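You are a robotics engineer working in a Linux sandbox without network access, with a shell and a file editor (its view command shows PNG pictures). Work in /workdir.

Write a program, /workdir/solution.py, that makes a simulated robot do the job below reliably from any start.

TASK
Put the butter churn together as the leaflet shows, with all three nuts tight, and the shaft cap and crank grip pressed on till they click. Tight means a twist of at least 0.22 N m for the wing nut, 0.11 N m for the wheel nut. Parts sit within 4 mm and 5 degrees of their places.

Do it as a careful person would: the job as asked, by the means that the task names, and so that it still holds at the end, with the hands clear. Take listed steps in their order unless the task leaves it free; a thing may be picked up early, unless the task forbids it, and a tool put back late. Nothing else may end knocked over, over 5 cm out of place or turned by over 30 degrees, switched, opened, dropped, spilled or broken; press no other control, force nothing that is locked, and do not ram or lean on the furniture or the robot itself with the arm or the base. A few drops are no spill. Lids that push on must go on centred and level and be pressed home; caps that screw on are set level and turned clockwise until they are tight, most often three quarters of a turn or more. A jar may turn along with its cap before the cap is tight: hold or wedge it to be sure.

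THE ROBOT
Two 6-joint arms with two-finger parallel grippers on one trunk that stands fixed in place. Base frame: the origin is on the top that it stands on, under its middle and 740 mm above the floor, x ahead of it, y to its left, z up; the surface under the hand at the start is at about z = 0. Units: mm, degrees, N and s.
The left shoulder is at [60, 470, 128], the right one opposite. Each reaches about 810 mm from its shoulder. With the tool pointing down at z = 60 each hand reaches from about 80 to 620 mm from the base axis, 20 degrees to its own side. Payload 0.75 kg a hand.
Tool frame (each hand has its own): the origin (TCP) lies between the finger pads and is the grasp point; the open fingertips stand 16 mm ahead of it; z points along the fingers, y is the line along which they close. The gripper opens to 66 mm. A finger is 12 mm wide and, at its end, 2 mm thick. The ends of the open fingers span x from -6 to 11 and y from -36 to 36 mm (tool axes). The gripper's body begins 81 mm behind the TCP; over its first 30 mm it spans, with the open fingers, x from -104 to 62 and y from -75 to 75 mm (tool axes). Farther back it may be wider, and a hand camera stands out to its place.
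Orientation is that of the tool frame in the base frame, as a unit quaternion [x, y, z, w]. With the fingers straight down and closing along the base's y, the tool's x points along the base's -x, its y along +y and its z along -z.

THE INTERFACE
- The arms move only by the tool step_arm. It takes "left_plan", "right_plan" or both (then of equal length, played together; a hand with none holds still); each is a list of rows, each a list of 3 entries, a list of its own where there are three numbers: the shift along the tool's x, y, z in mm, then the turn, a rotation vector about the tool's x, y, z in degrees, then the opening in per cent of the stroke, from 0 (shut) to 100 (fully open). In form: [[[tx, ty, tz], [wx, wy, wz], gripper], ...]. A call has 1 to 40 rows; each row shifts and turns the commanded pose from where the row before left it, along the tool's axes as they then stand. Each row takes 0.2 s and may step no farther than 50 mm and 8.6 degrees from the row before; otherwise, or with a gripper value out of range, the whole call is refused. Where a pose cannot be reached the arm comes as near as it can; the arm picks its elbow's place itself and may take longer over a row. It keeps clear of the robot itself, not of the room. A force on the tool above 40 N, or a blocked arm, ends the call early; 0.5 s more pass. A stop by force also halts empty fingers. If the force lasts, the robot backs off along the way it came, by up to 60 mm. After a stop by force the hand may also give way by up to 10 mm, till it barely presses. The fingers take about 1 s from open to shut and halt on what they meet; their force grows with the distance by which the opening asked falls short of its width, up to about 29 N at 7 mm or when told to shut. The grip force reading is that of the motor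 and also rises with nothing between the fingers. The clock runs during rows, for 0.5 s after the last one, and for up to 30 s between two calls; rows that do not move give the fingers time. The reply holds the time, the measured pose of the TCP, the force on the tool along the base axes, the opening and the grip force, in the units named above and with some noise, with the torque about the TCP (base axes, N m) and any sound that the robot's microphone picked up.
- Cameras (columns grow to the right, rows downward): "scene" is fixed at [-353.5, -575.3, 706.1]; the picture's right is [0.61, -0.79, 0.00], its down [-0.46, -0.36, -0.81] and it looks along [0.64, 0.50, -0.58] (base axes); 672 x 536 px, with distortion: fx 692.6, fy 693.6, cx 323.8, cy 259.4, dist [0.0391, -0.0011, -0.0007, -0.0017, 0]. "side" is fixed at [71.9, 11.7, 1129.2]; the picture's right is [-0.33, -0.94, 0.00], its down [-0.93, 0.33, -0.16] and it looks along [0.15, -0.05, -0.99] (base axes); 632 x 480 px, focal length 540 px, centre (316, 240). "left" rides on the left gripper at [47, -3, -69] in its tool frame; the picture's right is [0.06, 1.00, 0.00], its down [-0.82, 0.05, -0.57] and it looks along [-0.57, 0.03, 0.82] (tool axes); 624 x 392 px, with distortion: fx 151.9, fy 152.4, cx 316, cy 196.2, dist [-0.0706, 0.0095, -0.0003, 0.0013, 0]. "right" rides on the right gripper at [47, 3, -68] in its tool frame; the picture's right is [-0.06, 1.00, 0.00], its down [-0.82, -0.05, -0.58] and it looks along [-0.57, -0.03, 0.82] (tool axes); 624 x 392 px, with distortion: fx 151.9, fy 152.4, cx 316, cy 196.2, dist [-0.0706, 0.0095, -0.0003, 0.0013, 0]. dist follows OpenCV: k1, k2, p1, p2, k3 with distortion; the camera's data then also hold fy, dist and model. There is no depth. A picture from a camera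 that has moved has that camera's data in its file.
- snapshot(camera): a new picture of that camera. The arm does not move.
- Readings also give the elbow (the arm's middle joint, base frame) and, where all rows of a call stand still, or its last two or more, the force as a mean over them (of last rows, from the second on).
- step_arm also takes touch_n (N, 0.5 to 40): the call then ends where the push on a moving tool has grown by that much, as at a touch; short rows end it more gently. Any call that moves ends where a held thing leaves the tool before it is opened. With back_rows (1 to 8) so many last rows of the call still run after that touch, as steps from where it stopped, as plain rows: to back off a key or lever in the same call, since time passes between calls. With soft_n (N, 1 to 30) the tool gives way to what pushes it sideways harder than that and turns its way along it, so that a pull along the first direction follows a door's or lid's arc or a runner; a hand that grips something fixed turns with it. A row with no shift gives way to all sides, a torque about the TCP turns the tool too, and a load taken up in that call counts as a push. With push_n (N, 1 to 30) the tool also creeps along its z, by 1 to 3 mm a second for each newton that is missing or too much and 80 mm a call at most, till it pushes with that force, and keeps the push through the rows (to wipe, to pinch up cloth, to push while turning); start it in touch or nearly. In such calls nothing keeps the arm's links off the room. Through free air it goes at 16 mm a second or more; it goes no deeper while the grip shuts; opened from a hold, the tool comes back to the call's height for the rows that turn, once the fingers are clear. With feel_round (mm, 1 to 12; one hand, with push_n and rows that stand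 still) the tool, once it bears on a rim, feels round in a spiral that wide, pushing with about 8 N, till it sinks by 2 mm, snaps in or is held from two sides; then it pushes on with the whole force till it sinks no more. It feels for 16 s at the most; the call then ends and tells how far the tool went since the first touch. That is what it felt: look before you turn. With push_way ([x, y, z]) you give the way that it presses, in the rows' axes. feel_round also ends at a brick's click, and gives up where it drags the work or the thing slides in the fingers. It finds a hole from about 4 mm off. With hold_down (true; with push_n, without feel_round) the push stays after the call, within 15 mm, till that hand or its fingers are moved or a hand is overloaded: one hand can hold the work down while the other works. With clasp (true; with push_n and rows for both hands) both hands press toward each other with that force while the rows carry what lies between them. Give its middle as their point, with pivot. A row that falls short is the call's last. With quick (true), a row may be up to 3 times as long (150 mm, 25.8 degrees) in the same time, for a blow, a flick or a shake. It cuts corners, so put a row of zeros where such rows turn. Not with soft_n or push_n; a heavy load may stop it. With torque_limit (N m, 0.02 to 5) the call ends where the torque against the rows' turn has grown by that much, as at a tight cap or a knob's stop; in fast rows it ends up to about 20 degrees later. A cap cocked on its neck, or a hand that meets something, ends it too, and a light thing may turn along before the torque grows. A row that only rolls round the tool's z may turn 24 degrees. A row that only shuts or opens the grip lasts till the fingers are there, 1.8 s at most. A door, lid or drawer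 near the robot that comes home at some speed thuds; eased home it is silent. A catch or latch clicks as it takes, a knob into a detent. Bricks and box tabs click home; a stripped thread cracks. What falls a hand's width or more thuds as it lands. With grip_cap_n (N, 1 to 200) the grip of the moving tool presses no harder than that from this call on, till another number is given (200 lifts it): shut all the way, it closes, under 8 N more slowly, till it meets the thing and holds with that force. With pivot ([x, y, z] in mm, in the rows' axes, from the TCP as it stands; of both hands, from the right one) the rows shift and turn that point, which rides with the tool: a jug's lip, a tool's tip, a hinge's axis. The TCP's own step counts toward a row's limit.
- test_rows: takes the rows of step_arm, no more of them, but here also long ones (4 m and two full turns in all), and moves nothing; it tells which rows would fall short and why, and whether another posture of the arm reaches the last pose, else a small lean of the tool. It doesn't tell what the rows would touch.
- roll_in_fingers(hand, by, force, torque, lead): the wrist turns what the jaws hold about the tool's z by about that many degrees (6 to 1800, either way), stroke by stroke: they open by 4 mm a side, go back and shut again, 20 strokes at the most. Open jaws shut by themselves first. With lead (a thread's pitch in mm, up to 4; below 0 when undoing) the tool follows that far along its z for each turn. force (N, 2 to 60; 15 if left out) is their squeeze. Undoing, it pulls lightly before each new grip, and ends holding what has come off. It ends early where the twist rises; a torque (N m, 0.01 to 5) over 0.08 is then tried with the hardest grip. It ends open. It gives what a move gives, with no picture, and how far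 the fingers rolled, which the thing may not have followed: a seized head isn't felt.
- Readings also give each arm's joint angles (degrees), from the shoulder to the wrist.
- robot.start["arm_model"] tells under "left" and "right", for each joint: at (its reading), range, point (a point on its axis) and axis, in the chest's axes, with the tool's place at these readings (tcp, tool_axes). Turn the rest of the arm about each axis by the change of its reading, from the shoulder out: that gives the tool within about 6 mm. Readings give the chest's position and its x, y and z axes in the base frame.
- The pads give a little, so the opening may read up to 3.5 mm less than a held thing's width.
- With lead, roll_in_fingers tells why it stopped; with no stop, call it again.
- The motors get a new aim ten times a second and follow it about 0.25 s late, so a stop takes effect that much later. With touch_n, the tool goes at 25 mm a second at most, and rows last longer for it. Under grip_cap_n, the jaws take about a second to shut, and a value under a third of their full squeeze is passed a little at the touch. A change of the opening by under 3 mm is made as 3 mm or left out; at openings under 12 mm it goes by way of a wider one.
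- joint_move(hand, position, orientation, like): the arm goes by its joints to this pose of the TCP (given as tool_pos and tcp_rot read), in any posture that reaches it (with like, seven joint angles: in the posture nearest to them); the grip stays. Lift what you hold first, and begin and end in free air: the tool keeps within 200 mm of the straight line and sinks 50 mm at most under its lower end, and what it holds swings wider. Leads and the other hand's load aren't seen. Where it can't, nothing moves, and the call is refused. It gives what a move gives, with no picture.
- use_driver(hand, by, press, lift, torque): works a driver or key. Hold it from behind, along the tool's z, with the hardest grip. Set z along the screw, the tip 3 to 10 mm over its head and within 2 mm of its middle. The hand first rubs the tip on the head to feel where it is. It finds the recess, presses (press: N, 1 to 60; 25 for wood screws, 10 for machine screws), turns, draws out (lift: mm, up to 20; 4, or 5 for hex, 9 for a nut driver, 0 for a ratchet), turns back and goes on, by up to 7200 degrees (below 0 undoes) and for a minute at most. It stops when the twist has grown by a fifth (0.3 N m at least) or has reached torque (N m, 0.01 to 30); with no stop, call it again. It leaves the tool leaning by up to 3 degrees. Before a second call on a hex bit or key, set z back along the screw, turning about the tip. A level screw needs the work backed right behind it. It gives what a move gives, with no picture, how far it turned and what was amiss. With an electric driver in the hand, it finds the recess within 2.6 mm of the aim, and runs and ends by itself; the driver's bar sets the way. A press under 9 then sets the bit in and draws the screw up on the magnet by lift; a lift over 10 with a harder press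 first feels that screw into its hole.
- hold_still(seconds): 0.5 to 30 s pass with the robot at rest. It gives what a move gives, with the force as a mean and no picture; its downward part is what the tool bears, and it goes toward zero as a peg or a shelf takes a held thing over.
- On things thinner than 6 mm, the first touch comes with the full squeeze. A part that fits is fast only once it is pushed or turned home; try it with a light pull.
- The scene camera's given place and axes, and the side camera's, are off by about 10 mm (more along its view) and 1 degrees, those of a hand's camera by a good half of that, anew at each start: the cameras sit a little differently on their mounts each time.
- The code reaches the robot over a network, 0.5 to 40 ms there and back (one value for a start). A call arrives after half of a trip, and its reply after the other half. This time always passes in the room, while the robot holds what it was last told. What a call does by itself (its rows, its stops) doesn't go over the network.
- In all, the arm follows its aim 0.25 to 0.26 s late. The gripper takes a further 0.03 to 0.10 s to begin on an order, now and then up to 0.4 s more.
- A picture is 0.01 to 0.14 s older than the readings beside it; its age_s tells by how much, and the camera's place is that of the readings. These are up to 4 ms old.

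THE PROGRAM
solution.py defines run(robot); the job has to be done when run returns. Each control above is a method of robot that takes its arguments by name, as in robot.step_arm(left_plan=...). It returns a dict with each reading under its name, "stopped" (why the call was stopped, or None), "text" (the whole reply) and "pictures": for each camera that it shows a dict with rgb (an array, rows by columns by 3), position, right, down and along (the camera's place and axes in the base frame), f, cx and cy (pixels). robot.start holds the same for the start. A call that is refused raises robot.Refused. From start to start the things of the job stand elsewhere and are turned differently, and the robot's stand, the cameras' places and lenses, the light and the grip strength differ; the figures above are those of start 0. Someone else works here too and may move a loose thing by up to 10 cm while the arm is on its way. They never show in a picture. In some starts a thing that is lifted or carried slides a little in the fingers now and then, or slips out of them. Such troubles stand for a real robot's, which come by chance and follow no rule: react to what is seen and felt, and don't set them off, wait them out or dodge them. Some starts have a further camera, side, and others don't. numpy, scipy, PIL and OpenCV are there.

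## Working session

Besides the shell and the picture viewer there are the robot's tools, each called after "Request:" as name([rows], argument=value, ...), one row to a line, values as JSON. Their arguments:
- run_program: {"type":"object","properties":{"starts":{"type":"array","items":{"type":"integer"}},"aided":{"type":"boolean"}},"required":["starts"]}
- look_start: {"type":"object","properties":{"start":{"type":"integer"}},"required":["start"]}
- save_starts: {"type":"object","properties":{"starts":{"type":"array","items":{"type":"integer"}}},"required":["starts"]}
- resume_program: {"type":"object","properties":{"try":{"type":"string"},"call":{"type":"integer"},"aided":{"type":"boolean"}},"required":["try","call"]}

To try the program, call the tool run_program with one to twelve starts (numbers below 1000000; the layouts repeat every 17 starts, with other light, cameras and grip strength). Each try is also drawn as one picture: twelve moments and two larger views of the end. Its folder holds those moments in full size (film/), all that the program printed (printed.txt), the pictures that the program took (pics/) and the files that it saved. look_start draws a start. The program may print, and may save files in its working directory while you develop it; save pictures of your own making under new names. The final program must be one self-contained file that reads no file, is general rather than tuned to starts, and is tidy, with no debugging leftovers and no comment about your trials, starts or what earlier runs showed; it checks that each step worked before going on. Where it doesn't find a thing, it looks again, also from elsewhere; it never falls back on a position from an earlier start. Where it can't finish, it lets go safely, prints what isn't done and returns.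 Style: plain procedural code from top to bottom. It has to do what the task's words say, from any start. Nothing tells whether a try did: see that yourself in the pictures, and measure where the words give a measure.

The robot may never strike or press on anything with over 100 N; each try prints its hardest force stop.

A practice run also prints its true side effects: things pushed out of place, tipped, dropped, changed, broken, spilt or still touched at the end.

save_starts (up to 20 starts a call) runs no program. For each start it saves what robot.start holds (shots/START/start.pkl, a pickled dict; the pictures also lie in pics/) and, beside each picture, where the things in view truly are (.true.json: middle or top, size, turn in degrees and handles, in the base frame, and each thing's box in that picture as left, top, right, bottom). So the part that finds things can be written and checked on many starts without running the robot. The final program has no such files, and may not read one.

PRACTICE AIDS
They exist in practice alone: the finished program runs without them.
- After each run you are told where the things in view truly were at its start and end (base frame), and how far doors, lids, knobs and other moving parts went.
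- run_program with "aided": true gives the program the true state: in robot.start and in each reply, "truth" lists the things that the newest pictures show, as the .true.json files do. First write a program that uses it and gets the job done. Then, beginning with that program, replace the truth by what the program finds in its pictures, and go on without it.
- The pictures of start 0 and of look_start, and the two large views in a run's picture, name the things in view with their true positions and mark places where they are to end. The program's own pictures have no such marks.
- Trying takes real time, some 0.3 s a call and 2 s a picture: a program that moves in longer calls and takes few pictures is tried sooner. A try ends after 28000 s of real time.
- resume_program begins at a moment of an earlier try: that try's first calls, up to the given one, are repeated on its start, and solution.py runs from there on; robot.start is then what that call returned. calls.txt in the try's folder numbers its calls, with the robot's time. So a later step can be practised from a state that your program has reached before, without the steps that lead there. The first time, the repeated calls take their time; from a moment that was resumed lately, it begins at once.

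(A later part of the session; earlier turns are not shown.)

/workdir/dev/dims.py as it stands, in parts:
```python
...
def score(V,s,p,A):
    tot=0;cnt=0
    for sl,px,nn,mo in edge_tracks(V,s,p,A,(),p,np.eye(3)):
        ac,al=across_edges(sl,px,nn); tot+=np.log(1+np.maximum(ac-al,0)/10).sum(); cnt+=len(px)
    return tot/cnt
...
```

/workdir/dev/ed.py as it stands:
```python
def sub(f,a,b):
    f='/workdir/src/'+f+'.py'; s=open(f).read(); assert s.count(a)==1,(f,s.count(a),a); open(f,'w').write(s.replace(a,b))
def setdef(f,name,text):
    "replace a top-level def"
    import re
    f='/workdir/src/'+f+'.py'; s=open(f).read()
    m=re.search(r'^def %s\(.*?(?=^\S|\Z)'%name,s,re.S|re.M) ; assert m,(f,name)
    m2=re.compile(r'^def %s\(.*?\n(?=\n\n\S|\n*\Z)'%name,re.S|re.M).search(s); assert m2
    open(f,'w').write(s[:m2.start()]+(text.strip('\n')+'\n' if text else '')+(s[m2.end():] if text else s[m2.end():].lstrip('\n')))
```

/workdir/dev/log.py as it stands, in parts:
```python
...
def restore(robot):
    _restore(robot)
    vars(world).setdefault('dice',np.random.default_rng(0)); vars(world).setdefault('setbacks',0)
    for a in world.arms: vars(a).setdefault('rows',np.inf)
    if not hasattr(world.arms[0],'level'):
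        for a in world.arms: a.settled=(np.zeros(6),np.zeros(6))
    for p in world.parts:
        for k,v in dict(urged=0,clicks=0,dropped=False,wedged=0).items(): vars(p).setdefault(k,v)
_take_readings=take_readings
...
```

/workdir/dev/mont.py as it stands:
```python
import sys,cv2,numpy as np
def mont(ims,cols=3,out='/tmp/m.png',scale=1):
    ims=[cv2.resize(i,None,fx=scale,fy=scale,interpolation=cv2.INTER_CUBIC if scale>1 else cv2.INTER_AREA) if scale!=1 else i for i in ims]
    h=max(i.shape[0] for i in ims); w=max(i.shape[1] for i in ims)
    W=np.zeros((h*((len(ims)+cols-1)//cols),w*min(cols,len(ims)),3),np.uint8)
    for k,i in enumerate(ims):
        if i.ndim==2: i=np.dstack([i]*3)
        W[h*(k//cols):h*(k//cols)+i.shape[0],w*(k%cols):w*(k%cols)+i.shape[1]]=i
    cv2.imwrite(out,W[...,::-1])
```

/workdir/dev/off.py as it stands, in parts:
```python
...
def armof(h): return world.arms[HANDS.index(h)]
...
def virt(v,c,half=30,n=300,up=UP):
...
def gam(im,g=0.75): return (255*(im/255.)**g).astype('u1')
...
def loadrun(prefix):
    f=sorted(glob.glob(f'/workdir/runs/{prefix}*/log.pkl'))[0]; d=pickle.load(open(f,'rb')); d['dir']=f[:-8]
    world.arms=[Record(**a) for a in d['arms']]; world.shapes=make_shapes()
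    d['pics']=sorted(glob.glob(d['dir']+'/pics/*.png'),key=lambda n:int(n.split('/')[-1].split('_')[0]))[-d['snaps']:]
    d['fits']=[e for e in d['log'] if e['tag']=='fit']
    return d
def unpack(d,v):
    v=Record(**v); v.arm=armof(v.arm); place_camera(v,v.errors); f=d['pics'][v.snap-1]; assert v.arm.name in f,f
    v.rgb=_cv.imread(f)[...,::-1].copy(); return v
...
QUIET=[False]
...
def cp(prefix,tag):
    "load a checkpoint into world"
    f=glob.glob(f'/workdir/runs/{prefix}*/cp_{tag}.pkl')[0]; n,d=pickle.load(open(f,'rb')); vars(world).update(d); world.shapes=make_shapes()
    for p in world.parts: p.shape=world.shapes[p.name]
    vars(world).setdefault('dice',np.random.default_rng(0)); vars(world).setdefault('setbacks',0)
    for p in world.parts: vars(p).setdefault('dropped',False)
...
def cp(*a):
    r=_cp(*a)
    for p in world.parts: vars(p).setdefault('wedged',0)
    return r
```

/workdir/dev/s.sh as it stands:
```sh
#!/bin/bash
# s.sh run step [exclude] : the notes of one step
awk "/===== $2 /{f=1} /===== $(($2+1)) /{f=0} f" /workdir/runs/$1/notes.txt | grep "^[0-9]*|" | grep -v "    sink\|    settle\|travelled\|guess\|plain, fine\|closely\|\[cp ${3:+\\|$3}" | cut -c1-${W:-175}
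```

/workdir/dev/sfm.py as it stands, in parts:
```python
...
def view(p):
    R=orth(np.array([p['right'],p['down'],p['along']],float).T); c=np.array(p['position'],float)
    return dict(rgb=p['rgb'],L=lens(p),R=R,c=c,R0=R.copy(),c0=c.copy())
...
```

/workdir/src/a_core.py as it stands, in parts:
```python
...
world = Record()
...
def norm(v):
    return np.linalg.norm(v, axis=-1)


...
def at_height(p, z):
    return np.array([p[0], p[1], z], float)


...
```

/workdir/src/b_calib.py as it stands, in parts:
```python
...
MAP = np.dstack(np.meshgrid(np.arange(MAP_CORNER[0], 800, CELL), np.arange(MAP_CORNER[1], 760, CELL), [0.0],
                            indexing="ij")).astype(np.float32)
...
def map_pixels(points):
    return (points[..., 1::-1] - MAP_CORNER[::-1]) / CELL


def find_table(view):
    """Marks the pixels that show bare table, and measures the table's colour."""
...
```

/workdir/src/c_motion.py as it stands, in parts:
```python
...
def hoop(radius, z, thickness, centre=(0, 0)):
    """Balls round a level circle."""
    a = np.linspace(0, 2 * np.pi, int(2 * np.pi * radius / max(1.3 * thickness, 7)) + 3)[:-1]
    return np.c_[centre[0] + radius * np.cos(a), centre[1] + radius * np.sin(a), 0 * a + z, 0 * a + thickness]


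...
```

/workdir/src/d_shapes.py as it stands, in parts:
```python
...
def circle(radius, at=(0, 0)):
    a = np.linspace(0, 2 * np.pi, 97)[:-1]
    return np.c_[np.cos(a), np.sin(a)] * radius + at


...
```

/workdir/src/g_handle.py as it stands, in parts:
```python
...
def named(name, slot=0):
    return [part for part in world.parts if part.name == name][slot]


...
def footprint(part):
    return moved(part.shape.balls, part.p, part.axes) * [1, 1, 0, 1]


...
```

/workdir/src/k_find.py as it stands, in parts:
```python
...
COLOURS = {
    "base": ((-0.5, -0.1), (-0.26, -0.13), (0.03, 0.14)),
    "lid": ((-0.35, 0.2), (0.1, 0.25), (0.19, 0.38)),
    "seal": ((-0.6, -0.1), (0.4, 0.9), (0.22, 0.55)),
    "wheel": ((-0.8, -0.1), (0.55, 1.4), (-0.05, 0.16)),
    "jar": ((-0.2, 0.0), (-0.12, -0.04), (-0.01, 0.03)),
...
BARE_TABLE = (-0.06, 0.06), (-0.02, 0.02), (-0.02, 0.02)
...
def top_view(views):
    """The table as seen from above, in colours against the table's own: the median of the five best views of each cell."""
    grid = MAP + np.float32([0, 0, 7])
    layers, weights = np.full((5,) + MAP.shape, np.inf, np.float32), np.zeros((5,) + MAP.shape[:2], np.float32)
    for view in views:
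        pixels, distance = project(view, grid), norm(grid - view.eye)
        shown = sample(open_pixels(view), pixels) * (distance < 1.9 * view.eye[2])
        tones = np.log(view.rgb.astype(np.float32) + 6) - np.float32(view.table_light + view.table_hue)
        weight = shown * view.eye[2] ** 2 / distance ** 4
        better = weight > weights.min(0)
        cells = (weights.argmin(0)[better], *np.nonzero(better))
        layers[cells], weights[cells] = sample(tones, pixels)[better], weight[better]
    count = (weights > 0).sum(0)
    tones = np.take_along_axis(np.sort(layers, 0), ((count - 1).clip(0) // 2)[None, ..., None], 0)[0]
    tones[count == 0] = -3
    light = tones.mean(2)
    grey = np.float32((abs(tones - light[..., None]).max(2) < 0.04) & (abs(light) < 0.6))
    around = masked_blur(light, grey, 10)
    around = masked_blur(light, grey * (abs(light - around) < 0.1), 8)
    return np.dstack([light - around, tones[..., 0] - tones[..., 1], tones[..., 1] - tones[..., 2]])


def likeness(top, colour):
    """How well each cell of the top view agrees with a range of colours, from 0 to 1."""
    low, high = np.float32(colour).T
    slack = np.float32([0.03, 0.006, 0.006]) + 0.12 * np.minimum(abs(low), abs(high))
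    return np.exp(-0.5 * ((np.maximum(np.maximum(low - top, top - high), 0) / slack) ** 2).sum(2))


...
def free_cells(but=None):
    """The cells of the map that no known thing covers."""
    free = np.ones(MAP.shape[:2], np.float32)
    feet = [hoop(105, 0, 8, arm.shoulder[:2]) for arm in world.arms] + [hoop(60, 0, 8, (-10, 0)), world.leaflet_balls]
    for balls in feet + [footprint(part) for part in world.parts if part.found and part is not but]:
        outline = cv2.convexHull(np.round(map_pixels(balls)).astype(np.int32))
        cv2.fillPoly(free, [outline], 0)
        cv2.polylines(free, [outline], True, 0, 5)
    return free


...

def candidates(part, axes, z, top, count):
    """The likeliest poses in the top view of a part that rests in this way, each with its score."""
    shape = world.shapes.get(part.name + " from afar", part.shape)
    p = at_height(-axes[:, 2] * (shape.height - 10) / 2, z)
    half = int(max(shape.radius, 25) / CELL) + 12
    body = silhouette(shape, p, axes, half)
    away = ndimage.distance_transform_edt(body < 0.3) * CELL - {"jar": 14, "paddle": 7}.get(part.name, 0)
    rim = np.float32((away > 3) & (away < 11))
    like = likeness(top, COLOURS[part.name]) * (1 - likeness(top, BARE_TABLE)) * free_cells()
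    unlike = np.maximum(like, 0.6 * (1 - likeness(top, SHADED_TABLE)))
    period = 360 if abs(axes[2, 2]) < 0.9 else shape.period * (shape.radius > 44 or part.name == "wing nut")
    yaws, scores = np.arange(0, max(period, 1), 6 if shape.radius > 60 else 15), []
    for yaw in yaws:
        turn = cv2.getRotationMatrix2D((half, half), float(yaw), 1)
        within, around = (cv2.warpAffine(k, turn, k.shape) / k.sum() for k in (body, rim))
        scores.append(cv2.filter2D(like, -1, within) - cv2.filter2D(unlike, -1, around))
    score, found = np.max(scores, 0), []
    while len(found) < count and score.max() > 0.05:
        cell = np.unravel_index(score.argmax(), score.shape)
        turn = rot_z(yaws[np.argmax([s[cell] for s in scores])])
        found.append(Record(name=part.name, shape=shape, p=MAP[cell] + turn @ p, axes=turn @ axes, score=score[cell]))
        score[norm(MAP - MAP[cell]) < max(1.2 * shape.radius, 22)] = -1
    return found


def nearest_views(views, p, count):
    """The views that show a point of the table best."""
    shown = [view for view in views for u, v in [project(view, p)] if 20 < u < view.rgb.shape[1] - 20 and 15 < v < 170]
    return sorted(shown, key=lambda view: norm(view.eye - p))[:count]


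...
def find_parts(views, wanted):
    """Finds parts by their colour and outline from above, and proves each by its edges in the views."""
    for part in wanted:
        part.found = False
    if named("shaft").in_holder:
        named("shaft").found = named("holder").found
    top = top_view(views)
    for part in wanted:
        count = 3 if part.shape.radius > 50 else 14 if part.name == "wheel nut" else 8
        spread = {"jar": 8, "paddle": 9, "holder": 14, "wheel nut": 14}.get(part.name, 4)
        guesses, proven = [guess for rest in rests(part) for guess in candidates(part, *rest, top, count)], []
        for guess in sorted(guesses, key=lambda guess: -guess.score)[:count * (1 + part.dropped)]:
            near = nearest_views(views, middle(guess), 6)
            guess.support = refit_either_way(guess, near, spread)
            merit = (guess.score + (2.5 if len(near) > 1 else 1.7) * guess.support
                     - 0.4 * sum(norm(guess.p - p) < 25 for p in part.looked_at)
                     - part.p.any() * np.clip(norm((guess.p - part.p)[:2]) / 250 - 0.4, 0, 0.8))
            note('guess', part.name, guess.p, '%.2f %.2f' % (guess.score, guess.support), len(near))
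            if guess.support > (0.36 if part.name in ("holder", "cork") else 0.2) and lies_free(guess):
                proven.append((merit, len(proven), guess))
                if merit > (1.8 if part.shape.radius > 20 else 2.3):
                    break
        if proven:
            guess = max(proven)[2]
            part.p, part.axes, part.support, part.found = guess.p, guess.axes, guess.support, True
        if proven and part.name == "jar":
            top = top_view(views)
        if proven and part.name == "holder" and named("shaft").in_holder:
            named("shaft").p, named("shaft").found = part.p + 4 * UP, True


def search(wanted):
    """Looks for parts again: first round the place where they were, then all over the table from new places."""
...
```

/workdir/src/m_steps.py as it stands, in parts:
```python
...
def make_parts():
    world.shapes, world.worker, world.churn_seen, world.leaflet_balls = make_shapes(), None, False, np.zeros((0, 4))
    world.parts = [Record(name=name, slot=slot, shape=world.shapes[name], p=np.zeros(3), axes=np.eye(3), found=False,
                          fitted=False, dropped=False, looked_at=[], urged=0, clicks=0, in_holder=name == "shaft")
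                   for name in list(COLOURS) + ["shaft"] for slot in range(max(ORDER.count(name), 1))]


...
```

```bash
cd /workdir; cat > /tmp/tv.py <<'E'
exec(open('/workdir/dev/off.py').read())
import sys
out=[]
for run,true in (('052_start106',(322,471)),('052_start100',(435,291))):
    d=loadrun(run); V=[]
    for e in d['log']:
        if e['tag']=='find' and e['call']<100:
            v=unpack(d,e['view']); find_table(v); V.append(v)
    arms=world.arms; cp(run,'s1')
    for v in V: v.arm=armof(v.arm.name)
    named('jar').found=True
    top=top_view(V)
    c=np.round(map_pixels(np.array([*true,0.]))).astype(int)[::-1]
    print(run,len(V)); print(top[c[0]-5:c[0]+6,c[1]-5:c[1]+6,0]); print(top[c[0],c[1]])
    im=np.clip(128+top[...,:1]*200+np.dstack([top[...,1],0*top[...,1],-top[...,2]])*200,0,255).astype('u1')
    im=im[150:,60:-20][::-1,::-1]
    out.append(cv2.resize(im,None,fx=1.4,fy=1.4))
    near=nearest_views(V,np.array([*true,7.]),4)
    out.append(np.hstack([cv2.resize(gam(virt(v,np.array([*true,7.]),40,184)[0]),(out[-1].shape[1]//4,184)) for v in near]+[np.zeros((184,out[-1].shape[1]-out[-1].shape[1]//4*len(near),3),'u1')]))
im=np.hstack([np.vstack(out[:2]),np.vstack(out[2:])]); cv2.imwrite('/workdir/pics/tv.png',im[...,::-1])
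E
python3 /tmp/tv.py
```

```text
052_start106 30
[[-0.04 -0.05 -0.04 -0.05 -0.   -0.02 -0.01  0.02  0.01  0.02  0.01]
 [-0.06 -0.05 -0.06 -0.07 -0.07 -0.07  0.01  0.03  0.02  0.01  0.01]
 [-0.07 -0.08 -0.09 -0.08 -0.07 -0.05 -0.02 -0.01  0.05  0.02  0.02]
 [-0.06 -0.06 -0.07 -0.11 -0.02  0.17  0.2   0.21  0.1  -0.02  0.01]
 [-0.06 -0.08 -0.15 -0.14  0.13  0.23  0.23  0.24  0.22  0.07 -0.03]
 [-0.15 -0.27 -0.24 -0.11  0.24  0.24  0.24  0.24  0.24  0.22  0.03]
 [-0.3  -0.33 -0.28 -0.17  0.2   0.24  0.24  0.24  0.24  0.2   0.01]
 [-0.28 -0.32 -0.38 -0.29 -0.03  0.18  0.24  0.24  0.24  0.13 -0.01]
 [-0.22 -0.32 -0.43 -0.39 -0.34  0.02  0.24  0.24  0.18  0.02 -0.02]
 [-0.12 -0.22 -0.29 -0.37 -0.19 -0.14  0.08  0.05 -0.01 -0.04 -0.02]
 [-0.04 -0.12 -0.17 -0.18 -0.14 -0.1  -0.08 -0.05 -0.04 -0.03 -0.01]]
[0.24 0.01 0.06]
052_start100 30
[[-0.33 -0.36 -0.36 -0.39 -0.42 -0.47 -0.5  -0.46 -0.49 -0.06 -0.05]
 [-0.36 -0.37 -0.39 -0.44 -0.48 -0.55 -0.48 -0.47 -0.5  -0.54 -0.04]
 [-0.39 -0.36 -0.44 -0.49 -0.51 -0.29 -0.34 -0.42 -0.47 -0.65 -0.04]
 [-0.4  -0.4  -0.48 -0.35 -0.23 -0.15 -0.09 -0.27 -0.41 -0.57 -0.61]
 [-0.42 -0.45 -0.35 -0.28 -0.14  0.03  0.14 -0.07 -0.39 -0.49 -0.59]
 [-0.42 -0.45 -0.27 -0.18  0.08  0.14  0.15  0.09 -0.3  -0.46 -0.61]
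 [-0.44 -0.46 -0.23 -0.06  0.15  0.14  0.13  0.09 -0.18 -0.43 -0.65]
 [-0.43 -0.48 -0.2   0.02  0.16  0.13  0.12  0.04 -0.21 -0.66 -0.63]
 [-0.39 -0.43 -0.22  0.08  0.15  0.13  0.09 -0.17 -0.64 -0.61 -0.58]
 [-0.38 -0.42 -0.44 -0.22 -0.09 -0.1  -0.34 -0.53 -0.55 -0.57 -0.53]
 [-0.05 -0.06 -0.43 -0.48 -0.46 -0.49 -0.48 -0.48 -0.51 -0.52 -0.49]]
[0.14 0.02 0.01]
```

View /workdir/pics/tv.png

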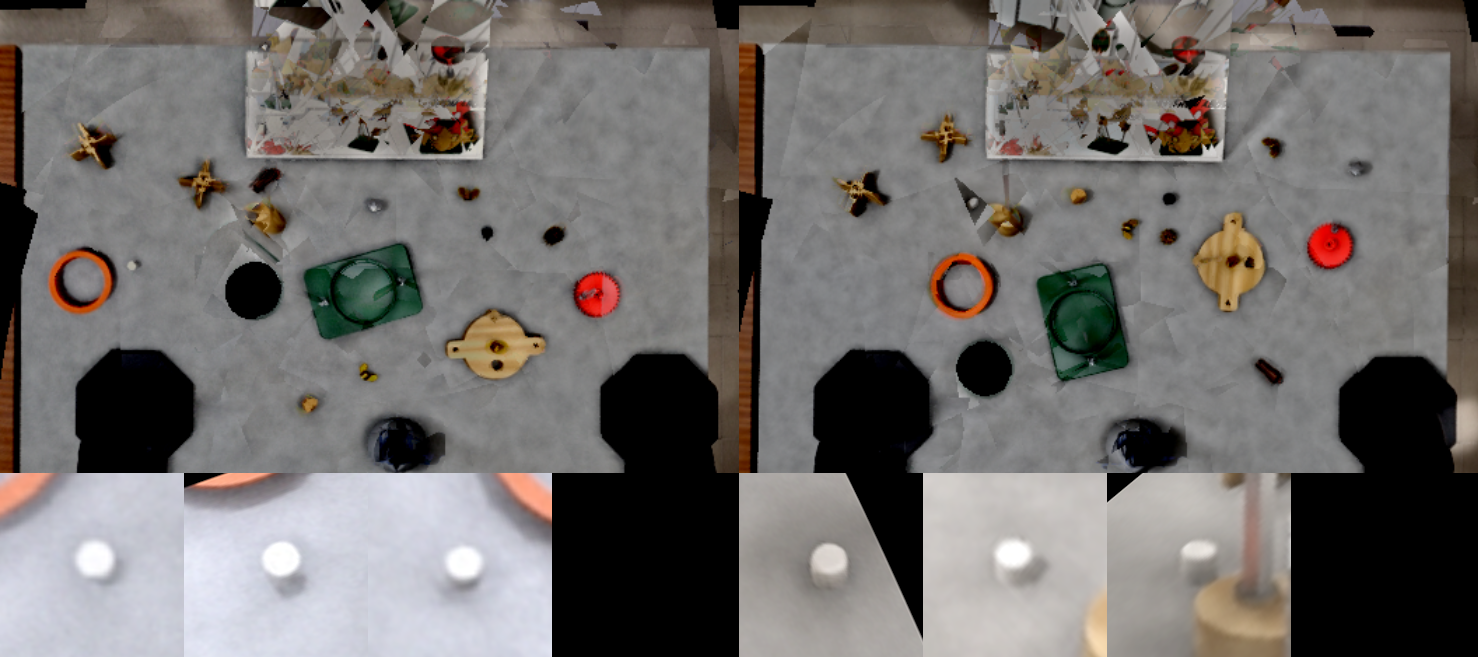

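```bash
cd /workdir; ls dev; du -sh runs; ls runs | wc -l; ls runs | cut -c1-3 | uniq -c | tail -14; head -c 600 runs/052_start106/printed.txt; ls runs/052_start106/pics | head -8; df -h /workdir | tail -1
```

```text
an1.py
an2.py
an3.py
arm.py
base0.py
cam.py
dims.py
ed.py
final.py
kin.py
leaf.py
log.py
m1.py
m10.py
m11.py
m12.py
m13.py
m14.py
m15.py
m16.py
m17.py
m18.py
m19.py
m2.py
m20.py
m21.py
m3.py
m30.py
m31.py
m4.py
m41.py
m42.py
m5.py
m6.py
m7.py
m8.py
m9.py
main_close.py
mon.sh
mont.py
n.sh
off.py
r.sh
s.sh
sf.py
sfm.py
slips.sh
t1.py
t10.py
t11.py
t12.py
t13.py
t14.py
t15.py
t16.py
t17.py
t18.py
t19.py
t2.py
t20.py
t21.py
t22.py
t23.py
t24.py
t25.py
t26.py
t27.py
t28.py
t29.py
t3.py
t30.py
t4.py
t40.py
t41.py
t42.py
t43.py
t44.py
t45.py
t5.py
t50.py
t51.py
t52.py
t6.py
t60.py
t61.py
t62.py
t63.py
t7.py
t70.py
t71.py
t72.py
t73.py
t74.py
t75.py
t76.py
t77.py
t78.py
t8.py
t9.py
undef.py
12G	runs
146
      1 039
     10 040
      3 041
      1 042
      1 043
     12 044
      1 045
     12 046
     12 047
     12 048
     12 049
      1 050
      1 051
     12 052
Trying again: the cap cannot be taken
Trying again: the cap cannot be taken
Trying again: the cap cannot be taken
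Trying again: the cap cannot be made out
Trying again: the cap cannot be taken
Trying again: the cap cannot be taken
Trying again: the cap cannot be taken
Trying again: the cap cannot be taken
Trying again: the cap cannot be taken
Trying again: the cap cannot be taken
Trying again: the cap cannot be taken
FAILED 13 the cap Trouble('the cap cannot be taken')
000_left.json
000_left.png
000_right.json
000_right.png
000_scene.json
000_scene.png
000_side.json
000_side.png
/dev/vda        252G   14G   69G  17% /
```

```bash
cd /workdir; grep -l "find_parts" dev/*.py; cat dev/t78.py | head -40; ls runs/052_start106/pics | grep -c true; head -3 runs/052_start106/calls.txt | cut -c1-300
```

```text
dev/log.py
dev/t28.py
dev/t29.py
dev/t30.py
dev/t45.py
dev/t63.py
exec(open('/workdir/dev/off.py').read())
QUIET[0]=True
END=make_shape([disc(3.5,128,136,rims=TOP),slab(square(5), 136, 151, rims=NEITHER), disc(2, 152, 158, rims=TOP)],0.7,90)
RIM=make_shape([disc(3.5,135,136,rims=TOP), disc(2, 157, 158, rims=TOP)],0.7,90)
for r in sys.argv[1:]:
    d=loadrun(r); S=[e for e in d['fits'] if e['name']=='shaft' and len(e['views'])==1]
    first=[e for e in S if abs(e['spread'][0]-0.7)<1e-6 and e['spread'][1]==1][0]
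    E=[e for e in S if e['call']>first['call'] and list(e['spread'][:5])==[1.5,1.5,1,1,1]][:1]
    if r=='047_start68': E=[e for e in S if e['call']>first['call'] and list(e['spread'][:5])==[1.5,1.5,1,1,1]][:2]
    for e in E:
        v=unpack(d,e['views'][0]); pitch=np.arctan2(*((v.axes.T@e['axes0'])[[0,2],2]*[1,-1]))/DEG
        part=Record(name='shaft',shape=world.shapes['shaft'],p=e['p0'],axes=e['axes0'],grasp=Record(pitch=-round(pitch/5)*5))
        part.in_hand,part.in_hand_axes=(part.p-v.p)@v.axes,v.axes.T@part.axes; part.pinch=(e['pivot']-v.p)@v.axes
        F=[fit_in_hand(v,part,[1.5,1.5,1,1,1,3])]+[fit_in_hand(v,part,(2,1,5,1.5,15,15),s) for s in (0,12,24,36)]
        out=r[2:].replace('start','')+' p%d'%part.grasp.pitch
        for p,A,s in F:
            out+=' |%3.0f %3.0f° %.2f %.2f %.2f'%((part.p-p)@part.axes[:,2],rot_vector(v.axes.T@A@part.in_hand_axes.T)[1],s,*[fit([v],sh,p,A,[.3,.3,.7,.1,.1,3],(),p+145*A[:,2],A,search=False)[2] for sh in (END,RIM)])
        print(out.replace('0.','.'),flush=True)
0
1 0.8 s joint_move
2 2.9 s step_arm
3 3.6 s joint_move
```

```bash
cd /workdir; cat > /tmp/t2.py <<'E'
exec(open('/workdir/dev/ed.py').read())
sub('k_find','''        tones = np.log(view.rgb.astype(np.float32) + 6) - np.float32(view.table_light + view.table_hue)
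''','''        tones = np.log(view.rgb.astype(np.float32) + 6) - np.float32(view.table_light + view.table_hue)
        tones = np.where(view.rgb > 244, tones.max(2, keepdims=True), tones)  # a colour that is blown out may be brighter still
''')
sub('k_find','''def likeness(top, colour):
    """How well each cell of the top view agrees with a range of colours, from 0 to 1."""
    low, high = np.float32(colour).T
    slack = np.float32([0.03, 0.006, 0.006]) + 0.12 * np.minimum(abs(low), abs(high))
''','''def likeness(top, colour, leeway=1):
    """How well each cell of the top view agrees with a range of colours, from 0 to 1."""
    low, high = np.float32(colour).T
    slack = leeway * (np.float32([0.03, 0.006, 0.006]) + 0.12 * np.minimum(abs(low), abs(high)))
''')
sub('k_find','''    feet = [hoop(105, 0, 8, arm.shoulder[:2]) for arm in world.arms] + [hoop(60, 0, 8, (-10, 0)), world.leaflet_balls]
    for balls in feet + [footprint(part) for part in world.parts if part.found and part is not but]:
''','''    feet = [hoop(105, 0, 8, arm.shoulder[:2]) for arm in world.arms] + [hoop(60, 0, 8, (-10, 0))]
    stand = (world.leaflet_balls[:, None, :2] + circle(23)[::8]).reshape(-1, 2)
    for balls in feet + [stand] + [footprint(part) for part in world.parts if part.found and part is not but]:
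''')
sub('k_find','''    like = likeness(top, COLOURS[part.name]) * (1 - likeness(top, BARE_TABLE)) * free_cells()
''','''    like = likeness(top, COLOURS[part.name], min(1 + len(part.looked_at) / 2, 3)) * (1 - likeness(top, BARE_TABLE)) * free_cells()
''')
sub('k_find','''    score, found = np.max(scores, 0), []
''','''    score, found = np.max(scores, 0), []
    for spot in part.looked_at:
        score[norm(MAP - at_height(spot, 0)) < 25] *= 0.75
''')
sub('k_find','''        count = 3 if part.shape.radius > 50 else 14 if part.name == "wheel nut" else 8
''','''        count = (3 if part.shape.radius > 50 else 14 if part.name == "wheel nut" else 8) + 2 * min(len(part.looked_at), 4)
''')
E
python3 /tmp/t2.py
cat > dev/t80.py <<'E'
exec(open('/workdir/dev/off.py').read())
import re,os
QUIET[0]=True
KINDS=sys.argv[1].split(',')
for run in sys.argv[2:]:
    run=os.path.basename(run)
    try:
        d=loadrun(run); F=[e for e in d['log'] if e['tag']=='find']; V=[]
        for e in F:
            if e['call']==F[0]['call']:
                v=unpack(d,e['view']); find_table(v); V.append(v)
        cp(run,'s1')
    except Exception as ex: print(run,'skip',repr(ex)[:50]); continue
    for v in V: v.arm=armof(v.arm.name)
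    N=open('/workdir/runs/%s/notes.txt'%run).read(); out=run
    W=[p for p in world.parts if p.name in KINDS]; old=[p.p for p in W]
    for p in W: p.p=np.zeros(3); p.looked_at=[]; p.dropped=False
    G=[]; note=lambda *a:G.append(a)
    find_parts(V,W)
    for p,o in zip(W,old):
        m=re.search(r'examine %s .*<at\((-?\d+),(-?\d+)\)'%p.name,N); t=np.array([float(m[1]),float(m[2])]) if m else o[:2]
        g=[a for a in G if a[0]=='guess' and a[1]==p.name]; rank=[n for n,a in enumerate(g) if norm(a[2][:2]-t)<22]
        out+=' | %s %s old %3.0f new %3.0f rank %s %s'%(p.name[:5],p.found,norm(o[:2]-t),norm(p.p[:2]-t),rank[:1],g[rank[0]][3] if rank else '')
    print(out,flush=True)
E
R=($(ls -d runs/04[6-9]* runs/052*)); n=${#R[@]}; (python3 dev/t80.py "spacer,cap,wheel nut" ${R[@]:0:$((n/2))} > /tmp/a.txt 2>&1 &  python3 dev/t80.py "spacer,cap,wheel nut" ${R[@]:$((n/2))} > /tmp/b.txt 2>&1; wait); cat /tmp/a.txt /tmp/b.txt | sed 's/ True//g; s/_start/_/; s/ rank//g'
```

```text
046_44 | space old   4 new   4 [0] 0.92 0.67 | cap old   3 new   3 [0] 0.88 0.58 | wheel old   4 new   4 [2] 0.65 0.48
046_45 | space old   4 new   4 [0] 0.92 0.74 | cap old   2 new   2 [0] 0.90 0.50 | wheel old   2 new   2 [3] 0.63 0.43
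046_47 | space old   0 new   0 [0] 0.93 0.73 | cap old   0 new   0 [0] 0.74 0.60 | wheel old   0 new   0 [2] 0.60 0.41
046_48 | space old   1 new   1 [0] 0.90 0.72 | cap old   2 new   2 [0] 0.84 0.56 | wheel old   2 new   2 [2] 0.66 0.57
046_49 | space old   5 new   5 [0] 0.88 0.75 | cap old   7 new   7 [2] 0.61 0.50 | wheel old   6 new   6 [1] 0.65 0.50
046_51 | space old   9 new   9 [0] 0.75 0.69 | cap old   2 new   2 [0] 0.83 0.62 | wheel old  11 new  11 [0] 0.58 0.59
046_52 | space old   0 new   0 [0] 0.92 0.64 | cap old   7 new   7 [0] 0.93 0.57 | wheel old   0 new   0 [0] 0.59 0.43
046_53 | space old   0 new   0 [0] 0.76 0.64 | cap old   0 new   0 [1] 0.87 0.54 | wheel old   0 new   1 [0] 0.63 0.49
046_54 | space old   2 new   2 [0] 0.86 0.66 | cap old   2 new   2 [0] 0.80 0.44 | wheel old   2 new   2 [4] 0.55 0.44
046_56 | space old   7 new   7 [0] 0.94 0.74 | cap old   6 new   6 [0] 0.84 0.62 | wheel old   7 new   6 [9] 0.46 0.36
046_57 | space old   7 new   7 [0] 0.83 0.69 | cap old   6 new   6 [0] 0.94 0.55 | wheel old   8 new   8 [2] 0.62 0.44
046_58 | space old   1 new   1 [1] 0.69 0.70 | cap old   1 new   1 [0] 0.88 0.64 | wheel old   0 new   0 [2] 0.59 0.41
047_59 | space old   4 new   4 [1] 0.80 0.68 | cap old   3 new   3 [0] 0.86 0.64 | wheel old   7 new   7 [1] 0.66 0.42
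047_60 | space old   2 new   2 [2] 0.76 0.66 | cap old   2 new   2 [0] 0.73 0.58 | wheel old   3 new   4 [5] 0.54 0.30
047_61 | space old   3 new   3 [0] 0.80 0.67 | cap old   3 new   3 [0] 0.78 0.53 | wheel old   4 new   4 [1] 0.57 0.48
047_62 | space old   4 new   4 [0] 0.96 0.72 | cap old   2 new   2 [0] 0.89 0.47 | wheel old   2 new   2 [3] 0.56 0.41
047_63 | space old   7 new   7 [0] 0.90 0.68 | cap old   7 new   7 [0] 0.88 0.60 | wheel old   7 new   7 [1] 0.63 0.55
047_64 | space old   3 new   3 [0] 0.88 0.71 | cap old   0 new   0 [0] 0.81 0.59 | wheel old   3 new   3 [0] 0.59 0.44
047_65 | space old   3 new   3 [0] 0.90 0.73 | cap old   3 new   3 [0] 0.85 0.58 | wheel old   2 new   2 [0] 0.66 0.65
047_66 skip IndexError('list index out of range')
047_67 | space old   5 new   5 [0] 0.76 0.65 | cap old   3 new   3 [0] 0.82 0.49 | wheel old   6 new   6 [1] 0.59 0.42
047_68 | space old   0 new   0 [1] 0.61 0.65 | cap old   0 new   0 [0] 0.89 0.58 | wheel old   0 new   0 [1] 0.53 0.60
047_69 | space old   0 new   0 [0] 0.97 0.69 | cap old   7 new   7 [0] 0.89 0.60 | wheel old   0 new   0 [0] 0.59 0.45
047_72 | space old   0 new   0 [0] 0.90 0.70 | cap old   8 new   8 [0] 0.81 0.49 | wheel old   0 new   0 [1] 0.63 0.37
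048_70 | space old   0 new   0 [0] 0.80 0.58 | cap old 216 new   3 [0] 0.86 0.56 | wheel old 225 new   2 [1] 0.64 0.46
048_71 | space old   3 new   3 [0] 0.84 0.60 | cap old   2 new   2 [0] 0.70 0.39 | wheel old   2 new   2 [1] 0.55 0.39
048_73 | space old   6 new   6 [0] 0.93 0.71 | cap old   6 new   6 [0] 0.86 0.63 | wheel old   6 new   5 [10] 0.48 0.33
048_74 | space old   7 new   7 [0] 0.83 0.70 | cap old   7 new   7 [0] 0.81 0.53 | wheel old   9 new   9 [2] 0.62 0.48
048_75 | space old   1 new   1 [0] 0.67 0.66 | cap old   2 new   2 [0] 0.86 0.55 | wheel old   0 new   0 [2] 0.62 0.36
048_76 | space old   4 new   4 [1] 0.74 0.68 | cap old   4 new   4 [0] 0.83 0.65 | wheel old   7 new   7 [4] 0.55 0.36
048_77 | space old   3 new   3 [0] 0.81 0.63 | cap old   2 new   2 [0] 0.77 0.57 | wheel old   2 new   4 [3] 0.56 0.29
048_78 | space old   0 new   0 [0] 0.78 0.65 | cap old   0 new   0 [0] 0.83 0.58 | wheel old   0 new   0 [0] 0.63 0.48
048_79 | space old   4 new   4 [0] 0.94 0.73 | cap old   2 new   2 [0] 0.89 0.46 | wheel old   2 new   2 [1] 0.60 0.40
048_80 | space old   6 new   6 [0] 0.84 0.70 | cap old   7 new   7 [0] 0.83 0.62 | wheel old   4 new   4 [1] 0.60 0.44
048_81 | space old   2 new   2 [0] 0.93 0.74 | cap old   1 new   1 [0] 0.76 0.53 | wheel old   2 new   2 [1] 0.59 0.47
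048_85 | space old   8 new   8 [1] 0.69 0.73 | cap old   1 new   1 [0] 0.90 0.69 | wheel old   7 new   7 [2] 0.62 0.60
049_82 | space old   2 new   2 [0] 0.89 0.70 | cap old 102 new 102 []  | wheel old   2 new   2 [0] 0.68 0.61
049_83 | space old   0 new   0 [0] 0.83 0.70 | cap False old   0 new 316 []  | wheel old   0 new   0 [0] 0.69 0.42
049_84 | space old   6 new   6 [0] 0.74 0.72 | cap old   3 new   3 [0] 0.76 0.61 | wheel old   6 new   6 [3] 0.56 0.48
049_86 | space old   9 new   9 [0] 0.93 0.72 | cap old   6 new   6 [1] 0.76 0.63 | wheel old   9 new   9 [2] 0.55 0.47
049_87 | space old   3 new   3 [1] 0.74 0.62 | cap old   2 new   2 [1] 0.86 0.58 | wheel old   3 new   3 [2] 0.58 0.48
049_88 | space old   3 new   3 [0] 0.72 0.67 | cap old   2 new   2 [0] 0.83 0.43 | wheel old   3 new   3 [2] 0.61 0.44
049_89 | space old   5 new   5 [0] 0.88 0.68 | cap old   9 new   9 [0] 0.84 0.48 | wheel old   6 new   6 [1] 0.67 0.34
049_90 | space old   7 new   7 [0] 0.82 0.69 | cap old   6 new   6 [0] 0.80 0.58 | wheel old   6 new   6 [3] 0.52 0.37
049_91 | space old   7 new   7 [0] 0.82 0.71 | cap old   6 new   6 [0] 0.88 0.56 | wheel old   8 new   8 [0] 0.64 0.45
049_92 | space old   0 new   0 [0] 0.71 0.68 | cap old   1 new   1 [0] 0.85 0.54 | wheel old   0 new   0 [4] 0.54 0.40
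049_93 | space old   4 new   4 [0] 0.80 0.66 | cap old   3 new   3 [0] 0.88 0.60 | wheel old   5 new   6 [3] 0.61 0.31
049_94 | space old   0 new   1 [0] 0.80 0.67 | cap old 358 new   2 [0] 0.66 0.52 | wheel old  92 new   2 [8] 0.45 0.28
052_100 | space old   4 new   4 [0] 0.83 0.73 | cap False old 322 new 522 []  | wheel old   6 new   6 [1] 0.69 0.48
052_102 | space old  10 new  10 [0] 0.83 0.69 | cap old   2 new   2 [0] 0.89 0.61 | wheel old  10 new  10 [3] 0.55 0.65
052_103 | space old  10 new  10 [0] 0.94 0.71 | cap old   7 new   7 [0] 0.81 0.59 | wheel old  11 new  11 [0] 0.59 0.46
052_104 | space old   2 new   2 [0] 0.77 0.69 | cap old   1 new   1 [1] 0.89 0.59 | wheel old   2 new   2 [3] 0.63 0.45
052_105 | space old   3 new   3 [0] 0.87 0.64 | cap old   2 new   2 [0] 0.81 0.45 | wheel old   3 new   3 [2] 0.59 0.45
052_106 | space old   0 new   0 [0] 0.88 0.70 | cap old 648 new   8 [0] 0.80 0.49 | wheel old   0 new   0 [0] 0.66 0.39
052_107 | space old   8 new   8 [0] 0.86 0.71 | cap old   6 new   6 [0] 0.88 0.58 | wheel old   8 new   8 [4] 0.50 0.37
052_95 | space old   3 new   3 [0] 0.92 0.65 | cap old   3 new   3 [0] 0.93 0.56 | wheel old   4 new   4 [1] 0.59 0.40
052_96 | space old   2 new   2 [0] 0.85 0.67 | cap old   2 new   2 [0] 0.92 0.44 | wheel old   2 new   1 [2] 0.60 0.32
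052_97 | space old   7 new   7 [0] 0.87 0.67 | cap old   8 new   8 [0] 0.92 0.56 | wheel old   6 new   6 [1] 0.67 0.50
052_98 | space old   2 new   2 [0] 0.94 0.71 | cap old   0 new   0 [0] 0.85 0.53 | wheel old   2 new   2 [1] 0.61 0.35
052_99 | space old   2 new   2 [0] 0.92 0.74 | cap old   2 new   2 [0] 0.78 0.59 | wheel old   2 new   2 [1] 0.64 0.62
```

```bash
cd /workdir; for r in 049_start82 049_start83; do grep -h "guess cap\|examine cap" runs/$r/notes.txt | cut -c1-140 | head -24; echo; done; sed -i "s/(('052_start106',(322,471)),('052_start100',(435,291)))/eval(sys.argv[1])/" /tmp/tv.py; python3 - <<'E'
import pickle,glob
exec(open('/workdir/dev/off.py').read())
cp('049_start83','s1'); print(named('cap').p, named('jar').p,named('holder').p)
cp('049_start82','s1'); print(named('cap').p, named('jar').p,named('holder').p)
E
```

```text
88|38 guess cap [795.31 -40.91   0.  ] 0.90 -0.02 3
88|38 guess cap [376.24 157.84   0.  ] 0.85 0.54 6
88|38 guess cap [572.01 -47.56   0.  ] 0.66 0.11 6
88|38 guess cap [570.88  21.79   0.  ] 0.58 0.14 4
88|38 guess cap [572.13 208.8    0.  ] 0.57 0.18 5
88|38 guess cap [ 760.85 -236.43    0.  ] 0.54 0.00 5
88|38 guess cap [572.96 -75.24   0.  ] 0.51 0.13 6
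88|38 guess cap [ 738.29 -196.61    0.  ] 0.50 0.10 5
167|58 examine cap 2 [375.03 159.45   0.  ] [0. 0. 1.] 0.0 -0.00 <at(377,260) z0.0 y-49.0 t0>
180|64 guess cap [376.34 258.54   0.  ] 0.97 0.54 1
180|64 guess cap [789.86 397.26   0.  ] 0.59 0.18 1
180|64 guess cap [802.88 371.99   0.  ] 0.58 0.27 1
180|64 guess cap [581.75 214.43   0.  ] 0.58 0.18 1
180|64 guess cap [761.4  161.43   0.  ] 0.56 0.25 1
180|64 guess cap [573.4  -80.83   0.  ] 0.53 0.12 2
180|64 guess cap [668.98 236.     0.  ] 0.53 0.23 1
180|64 guess cap [701.7  227.99   0.  ] 0.52 0.09 1
186|66 examine cap 2 [377.19 258.56   0.  ] [0. 0. 1.] 0.0 0.79 <at(377,260) z0.0 y-49.0 t0>
1364|292 examine cap 2 [379.76 259.77   0.  ] [0. 0. 1.] 0.0 0.72 <at(379,261) z0.0 y-48.0 t0>

88|38 guess cap [525.4  257.47   0.  ] 0.64 0.14 5
88|38 guess cap [707.39  72.44   0.  ] 0.64 0.05 6
88|38 guess cap [ 678.04 -164.78    0.  ] 0.62 0.05 6
88|38 guess cap [ 554.53 -218.91    0.  ] 0.60 0.06 5
88|38 guess cap [764.03 157.85   0.  ] 0.56 0.07 5
88|38 guess cap [ 519.48 -148.2     0.  ] 0.55 0.17 5
88|38 guess cap [ 592.61 -253.89    0.  ] 0.50 0.02 5
88|38 guess cap [ 638.94 -161.22    0.  ] 0.50 0.03 5
103|44 guess cap [ 54.94 -65.92   0.  ] 0.66 0.06 2
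103|44 guess cap [  16.34 -129.15    0.  ] 0.61 0.03 3
103|44 guess cap [406.72 144.27   0.  ] 0.51 0.03 1
103|44 guess cap [396.32 121.56   0.  ] 0.47 0.04 1
103|44 guess cap [216.97 229.58   0.  ] 0.42 0.36 1
103|44 guess cap [  15.79 -147.06    0.  ] 0.26 0.03 3
103|44 guess cap [-87.8  152.29   0.  ] 0.20 0.07 2
103|44 guess cap [125.92 -18.87   0.  ] 0.15 0.03 4

[216.97 229.58   0.  ] [141.44 268.71   0.  ] [402.56 227.14   0.  ]
[376.24 157.84   0.  ] [184.54  28.93   0.  ] [448.73 176.62   0.  ]
```

```bash
cd /workdir; cat > /tmp/t3.py <<'E'
exec(open('/workdir/dev/ed.py').read())
sub('k_find','''    like = likeness(top, COLOURS[part.name], min(1 + len(part.looked_at) / 2, 3)) * (1 - likeness(top, BARE_TABLE)) * free_cells()
''','''    like = likeness(top, COLOURS[part.name], 1 + failures(part) / 2) * (1 - likeness(top, BARE_TABLE)) * free_cells()
''')
sub('k_find','''+ 2 * min(len(part.looked_at), 4)
''','''+ 2 * failures(part)
''')
sub('k_find','''def candidates(part''','''def failures(part):
    """How often a part has been looked for in vain, up to four times: each time, more things are taken into account."""
    return min(len(part.looked_at) + part.missed, 4)


def candidates(part''')
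sub('k_find','''        if proven:
            guess = max(proven)[2]
''','''        part.missed += not proven
        if proven:
            guess = max(proven)[2]
''')
sub('m_steps','''fitted=False, dropped=False, looked_at=[], urged=0,''','''fitted=False, dropped=False, looked_at=[], missed=0, urged=0,''')
E
python3 /tmp/t3.py; sed -i "s/dict(urged=0,clicks=0,dropped=False,wedged=0)/dict(urged=0,clicks=0,dropped=False,wedged=0,missed=0)/" dev/log.py; sed -i "s/vars(p).setdefault('wedged',0)/vars(p).setdefault('missed',0)/" dev/off.py
W=150 dev/s.sh 052_start96 8 "near, far\|stroke\|afresh\|  off\|in place" | head -60; W=150 dev/s.sh 052_start102 6 "near, far" | head -14
```

```text
591|145 ===== 8 the wing nut clock 961 cpu 63
596|147 examine wing nut 2 [ 138.63 -214.48    7.81] [-0.83 -0.56 -0.  ] -55.83 0.59 <at(129,-219) z0.0 y-56.0 t90; at(663,-372) z0.0 y134.0 t90>
596|147 shift wing nut right -20 7 [ 138.63 -214.48    7.81] -> [240.  -40.    3.1] [ 0.18 -0.37  0.91]
600|148 hover wing nut right -20 0.62
606|149 at grasp [-1.11 -0.83  0.79] 0.66
607|149 shut 34.9 36
608|150 hold wing nut [1.14 1.83 0.41] [-0.28  0.01  0.82] 0.68
610|151 hold wing nut [-3.96  0.19  6.59] [  0.88 -18.28   0.66] 0.61
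613|152 hold wing nut [-0.51  0.49  0.28] [-0.92 -0.24  2.25] 0.59
613|152 TROUBLE the wing nut has slid in the fingers
614|153 put back wing nut [260.   -60.     0.74]
619|154 set down [ 1.02 -0.8  -1.14] [-0.5 -1.3  4.9]
623|155 rests [261.4  -62.31   0.  ] 0.58 <at(259,-62) z0.0 y46.0 t0; at(663,-372) z0.0 y134.0 t90>
630|158 churn lid 3 [-0.31  0.3   0.  ] -0.18 0.57
630|158 shaft [-0.07  0.37 17.  ] [0. 0. 1.] 19.07 0.40 <rel(0,0) z17.0 y-69.0 t1>
635|160 examine wing nut 2 [259.97 -62.86   0.  ] [0. 0. 1.] 44.62 0.56 <at(259,-62) z0.0 y46.0 t0; at(663,-372) z0.0 y134.0 t90>
639|161 hover wing nut left 0 0.55
647|162 at grasp [1.63 0.43 0.85] 0.55
648|162 shut 14.8 15.6
649|163 hold wing nut [-0.05  0.15  0.03] [-0.11 -0.    0.78] 0.42
661|165 gauge [-0.33 -0.39  0.  ] miss [0.29 0.19 0.39] <rel(70,0) z159.0 y97.0 t0; at(663,-372) z0.0 y134.0 t90>
668|165 entered [-0.29 -1.09 -4.45] [ 4.3 -4.9  5. ]
668|165 down [-0.29 -1.09  7.55] [ 4.3 -4.9  5. ]
672|165 pull test 0.28 [ -7.1   8.9 -13.5]
765|177 churn lid 3 [ 0.32 -0.09  0.  ] -0.09 0.56
765|177 shaft [-0.07  0.37 17.  ] [0. 0. 1.] 18.13 0.39 <rel(0,0) z17.0 y-69.0 t1>
765|177 seated? wing nut home [ 0.79 -1.16  0.64] 0.50 high [ 0.6  -1.43  0.85] 0.49 tilt 0.6 <rel(72,0) z140.0 y-3.0 t0; at(663,-372) z0.0 y134.0 t90
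475|127 ===== 6 the seal clock 822 cpu 53
479|129 examine seal 2 [ 79.88 222.33   0.  ] [0. 0. 1.] -40.0 0.90 <at(76,222) z0.0 y-41.0 t0>
482|130 hover seal left 0 0.89
487|131 at grasp [ 0.95 -1.4   0.66] 0.90
488|131 shut 9.9 11.6
489|132 hold seal [-0.77  1.44 -0.38] [ 0.28 -0.03 -0.87] 0.89
491|133 in place seal 0.27 119 <rel(-187,-176) z28.0 y-41.0 t1>
491|133 hold seal [-0.16  0.06  0.15] [-0.46 -0.19 -0.05] 0.91
494|134 in place seal 0.16 119 <rel(-0,-1) z126.0 y-16.0 t2>
494|134 hold seal [-0.21  0.44  1.41] [-1.48  0.27 -0.17] 0.91
500|134 gauge [-0.02  0.13  0.  ] miss [-0.17  0.16 -0.16] <rel(-0,-1) z126.0 y-16.0 t2>
502|134 entered [-0.    0.33 -5.64] [ 0.3 -0.7  1.6]
507|134 down [ 0.05 -0.16 -0.71] [-0.9  1.4  8. ]
517|137 churn base 3 [0.01 0.07 0.  ] 0.04 0.47
```

```bash
cd /workdir; grep -c "press" runs/052*/notes.txt | tr '\n' ' '; echo; for r in runs/052*; do echo $(basename $r) $(grep -h "press \|HEARD heard: snap\|=====" $r/notes.txt | awk '/=====/{s=$3} /press/{n[s]++; if($3!=0) r[s]++} END{for(k in n) printf "s%s:%d/%d ",k,n[k],r[k]}') entered $(grep -c "entered" $r/notes.txt) felt $(grep -c "felt" $r/notes.txt) twist $(grep -c "twist" $r/notes.txt) sounded $(grep -c sounded $r/notes.txt) stop $(grep -c "STOPPED" $r/notes.txt) astray $(grep -c ASTRAY $r/notes.txt); done; grep -h "STOPPED" runs/052*/notes.txt | grep -v "torque\|twist" | cut -c1-200
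```

```text
runs/052_start100/notes.txt:13 runs/052_start102/notes.txt:14 runs/052_start103/notes.txt:21 runs/052_start104/notes.txt:15 runs/052_start105/notes.txt:20 runs/052_start106/notes.txt:7 runs/052_start107/notes.txt:15 runs/052_start95/notes.txt:13 runs/052_start96/notes.txt:15 runs/052_start97/notes.txt:20 runs/052_start98/notes.txt:18 runs/052_start99/notes.txt:19 
052_start100 s11:7/0 s17:6/0 entered 16 felt 0 twist 29 sounded 0 stop 2 astray 0
052_start102 s11:7/0 s13:2/0 s17:5/0 entered 16 felt 0 twist 6 sounded 0 stop 2 astray 0
052_start103 s11:7/0 s13:2/0 s17:12/2 entered 16 felt 0 twist 12 sounded 0 stop 2 astray 0
052_start104 s11:7/0 s13:2/0 s17:6/0 entered 16 felt 0 twist 15 sounded 0 stop 2 astray 1
052_start105 s11:7/0 s13:1/0 s17:12/2 entered 17 felt 0 twist 10 sounded 0 stop 3 astray 0
052_start106 s11:7/0 entered 11 felt 0 twist 13 sounded 1 stop 2 astray 0
052_start107 s11:7/0 s13:2/0 s17:6/0 entered 16 felt 0 twist 1 sounded 0 stop 2 astray 0
052_start95 s11:7/0 s13:1/0 s17:5/0 entered 16 felt 0 twist 6 sounded 0 stop 2 astray 0
052_start96 s11:7/0 s13:2/0 s17:6/0 entered 16 felt 0 twist 12 sounded 1 stop 2 astray 0
052_start97 s11:7/0 s13:1/0 s17:12/2 entered 16 felt 0 twist 16 sounded 0 stop 3 astray 0
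052_start98 s11:7/0 s13:2/0 s17:9/0 entered 19 felt 0 twist 12 sounded 0 stop 1 astray 0
052_start99 s11:7/0 s13:1/0 s17:11/1 entered 17 felt 0 twist 25 sounded 0 stop 2 astray 0
533|139 STOPPED left stopped in row 9 (left hand): the held thing left the tool; the commanded pose is now the measured one [354.07 523.7  110.95] [ 1.5 -0.3  0.8]
```

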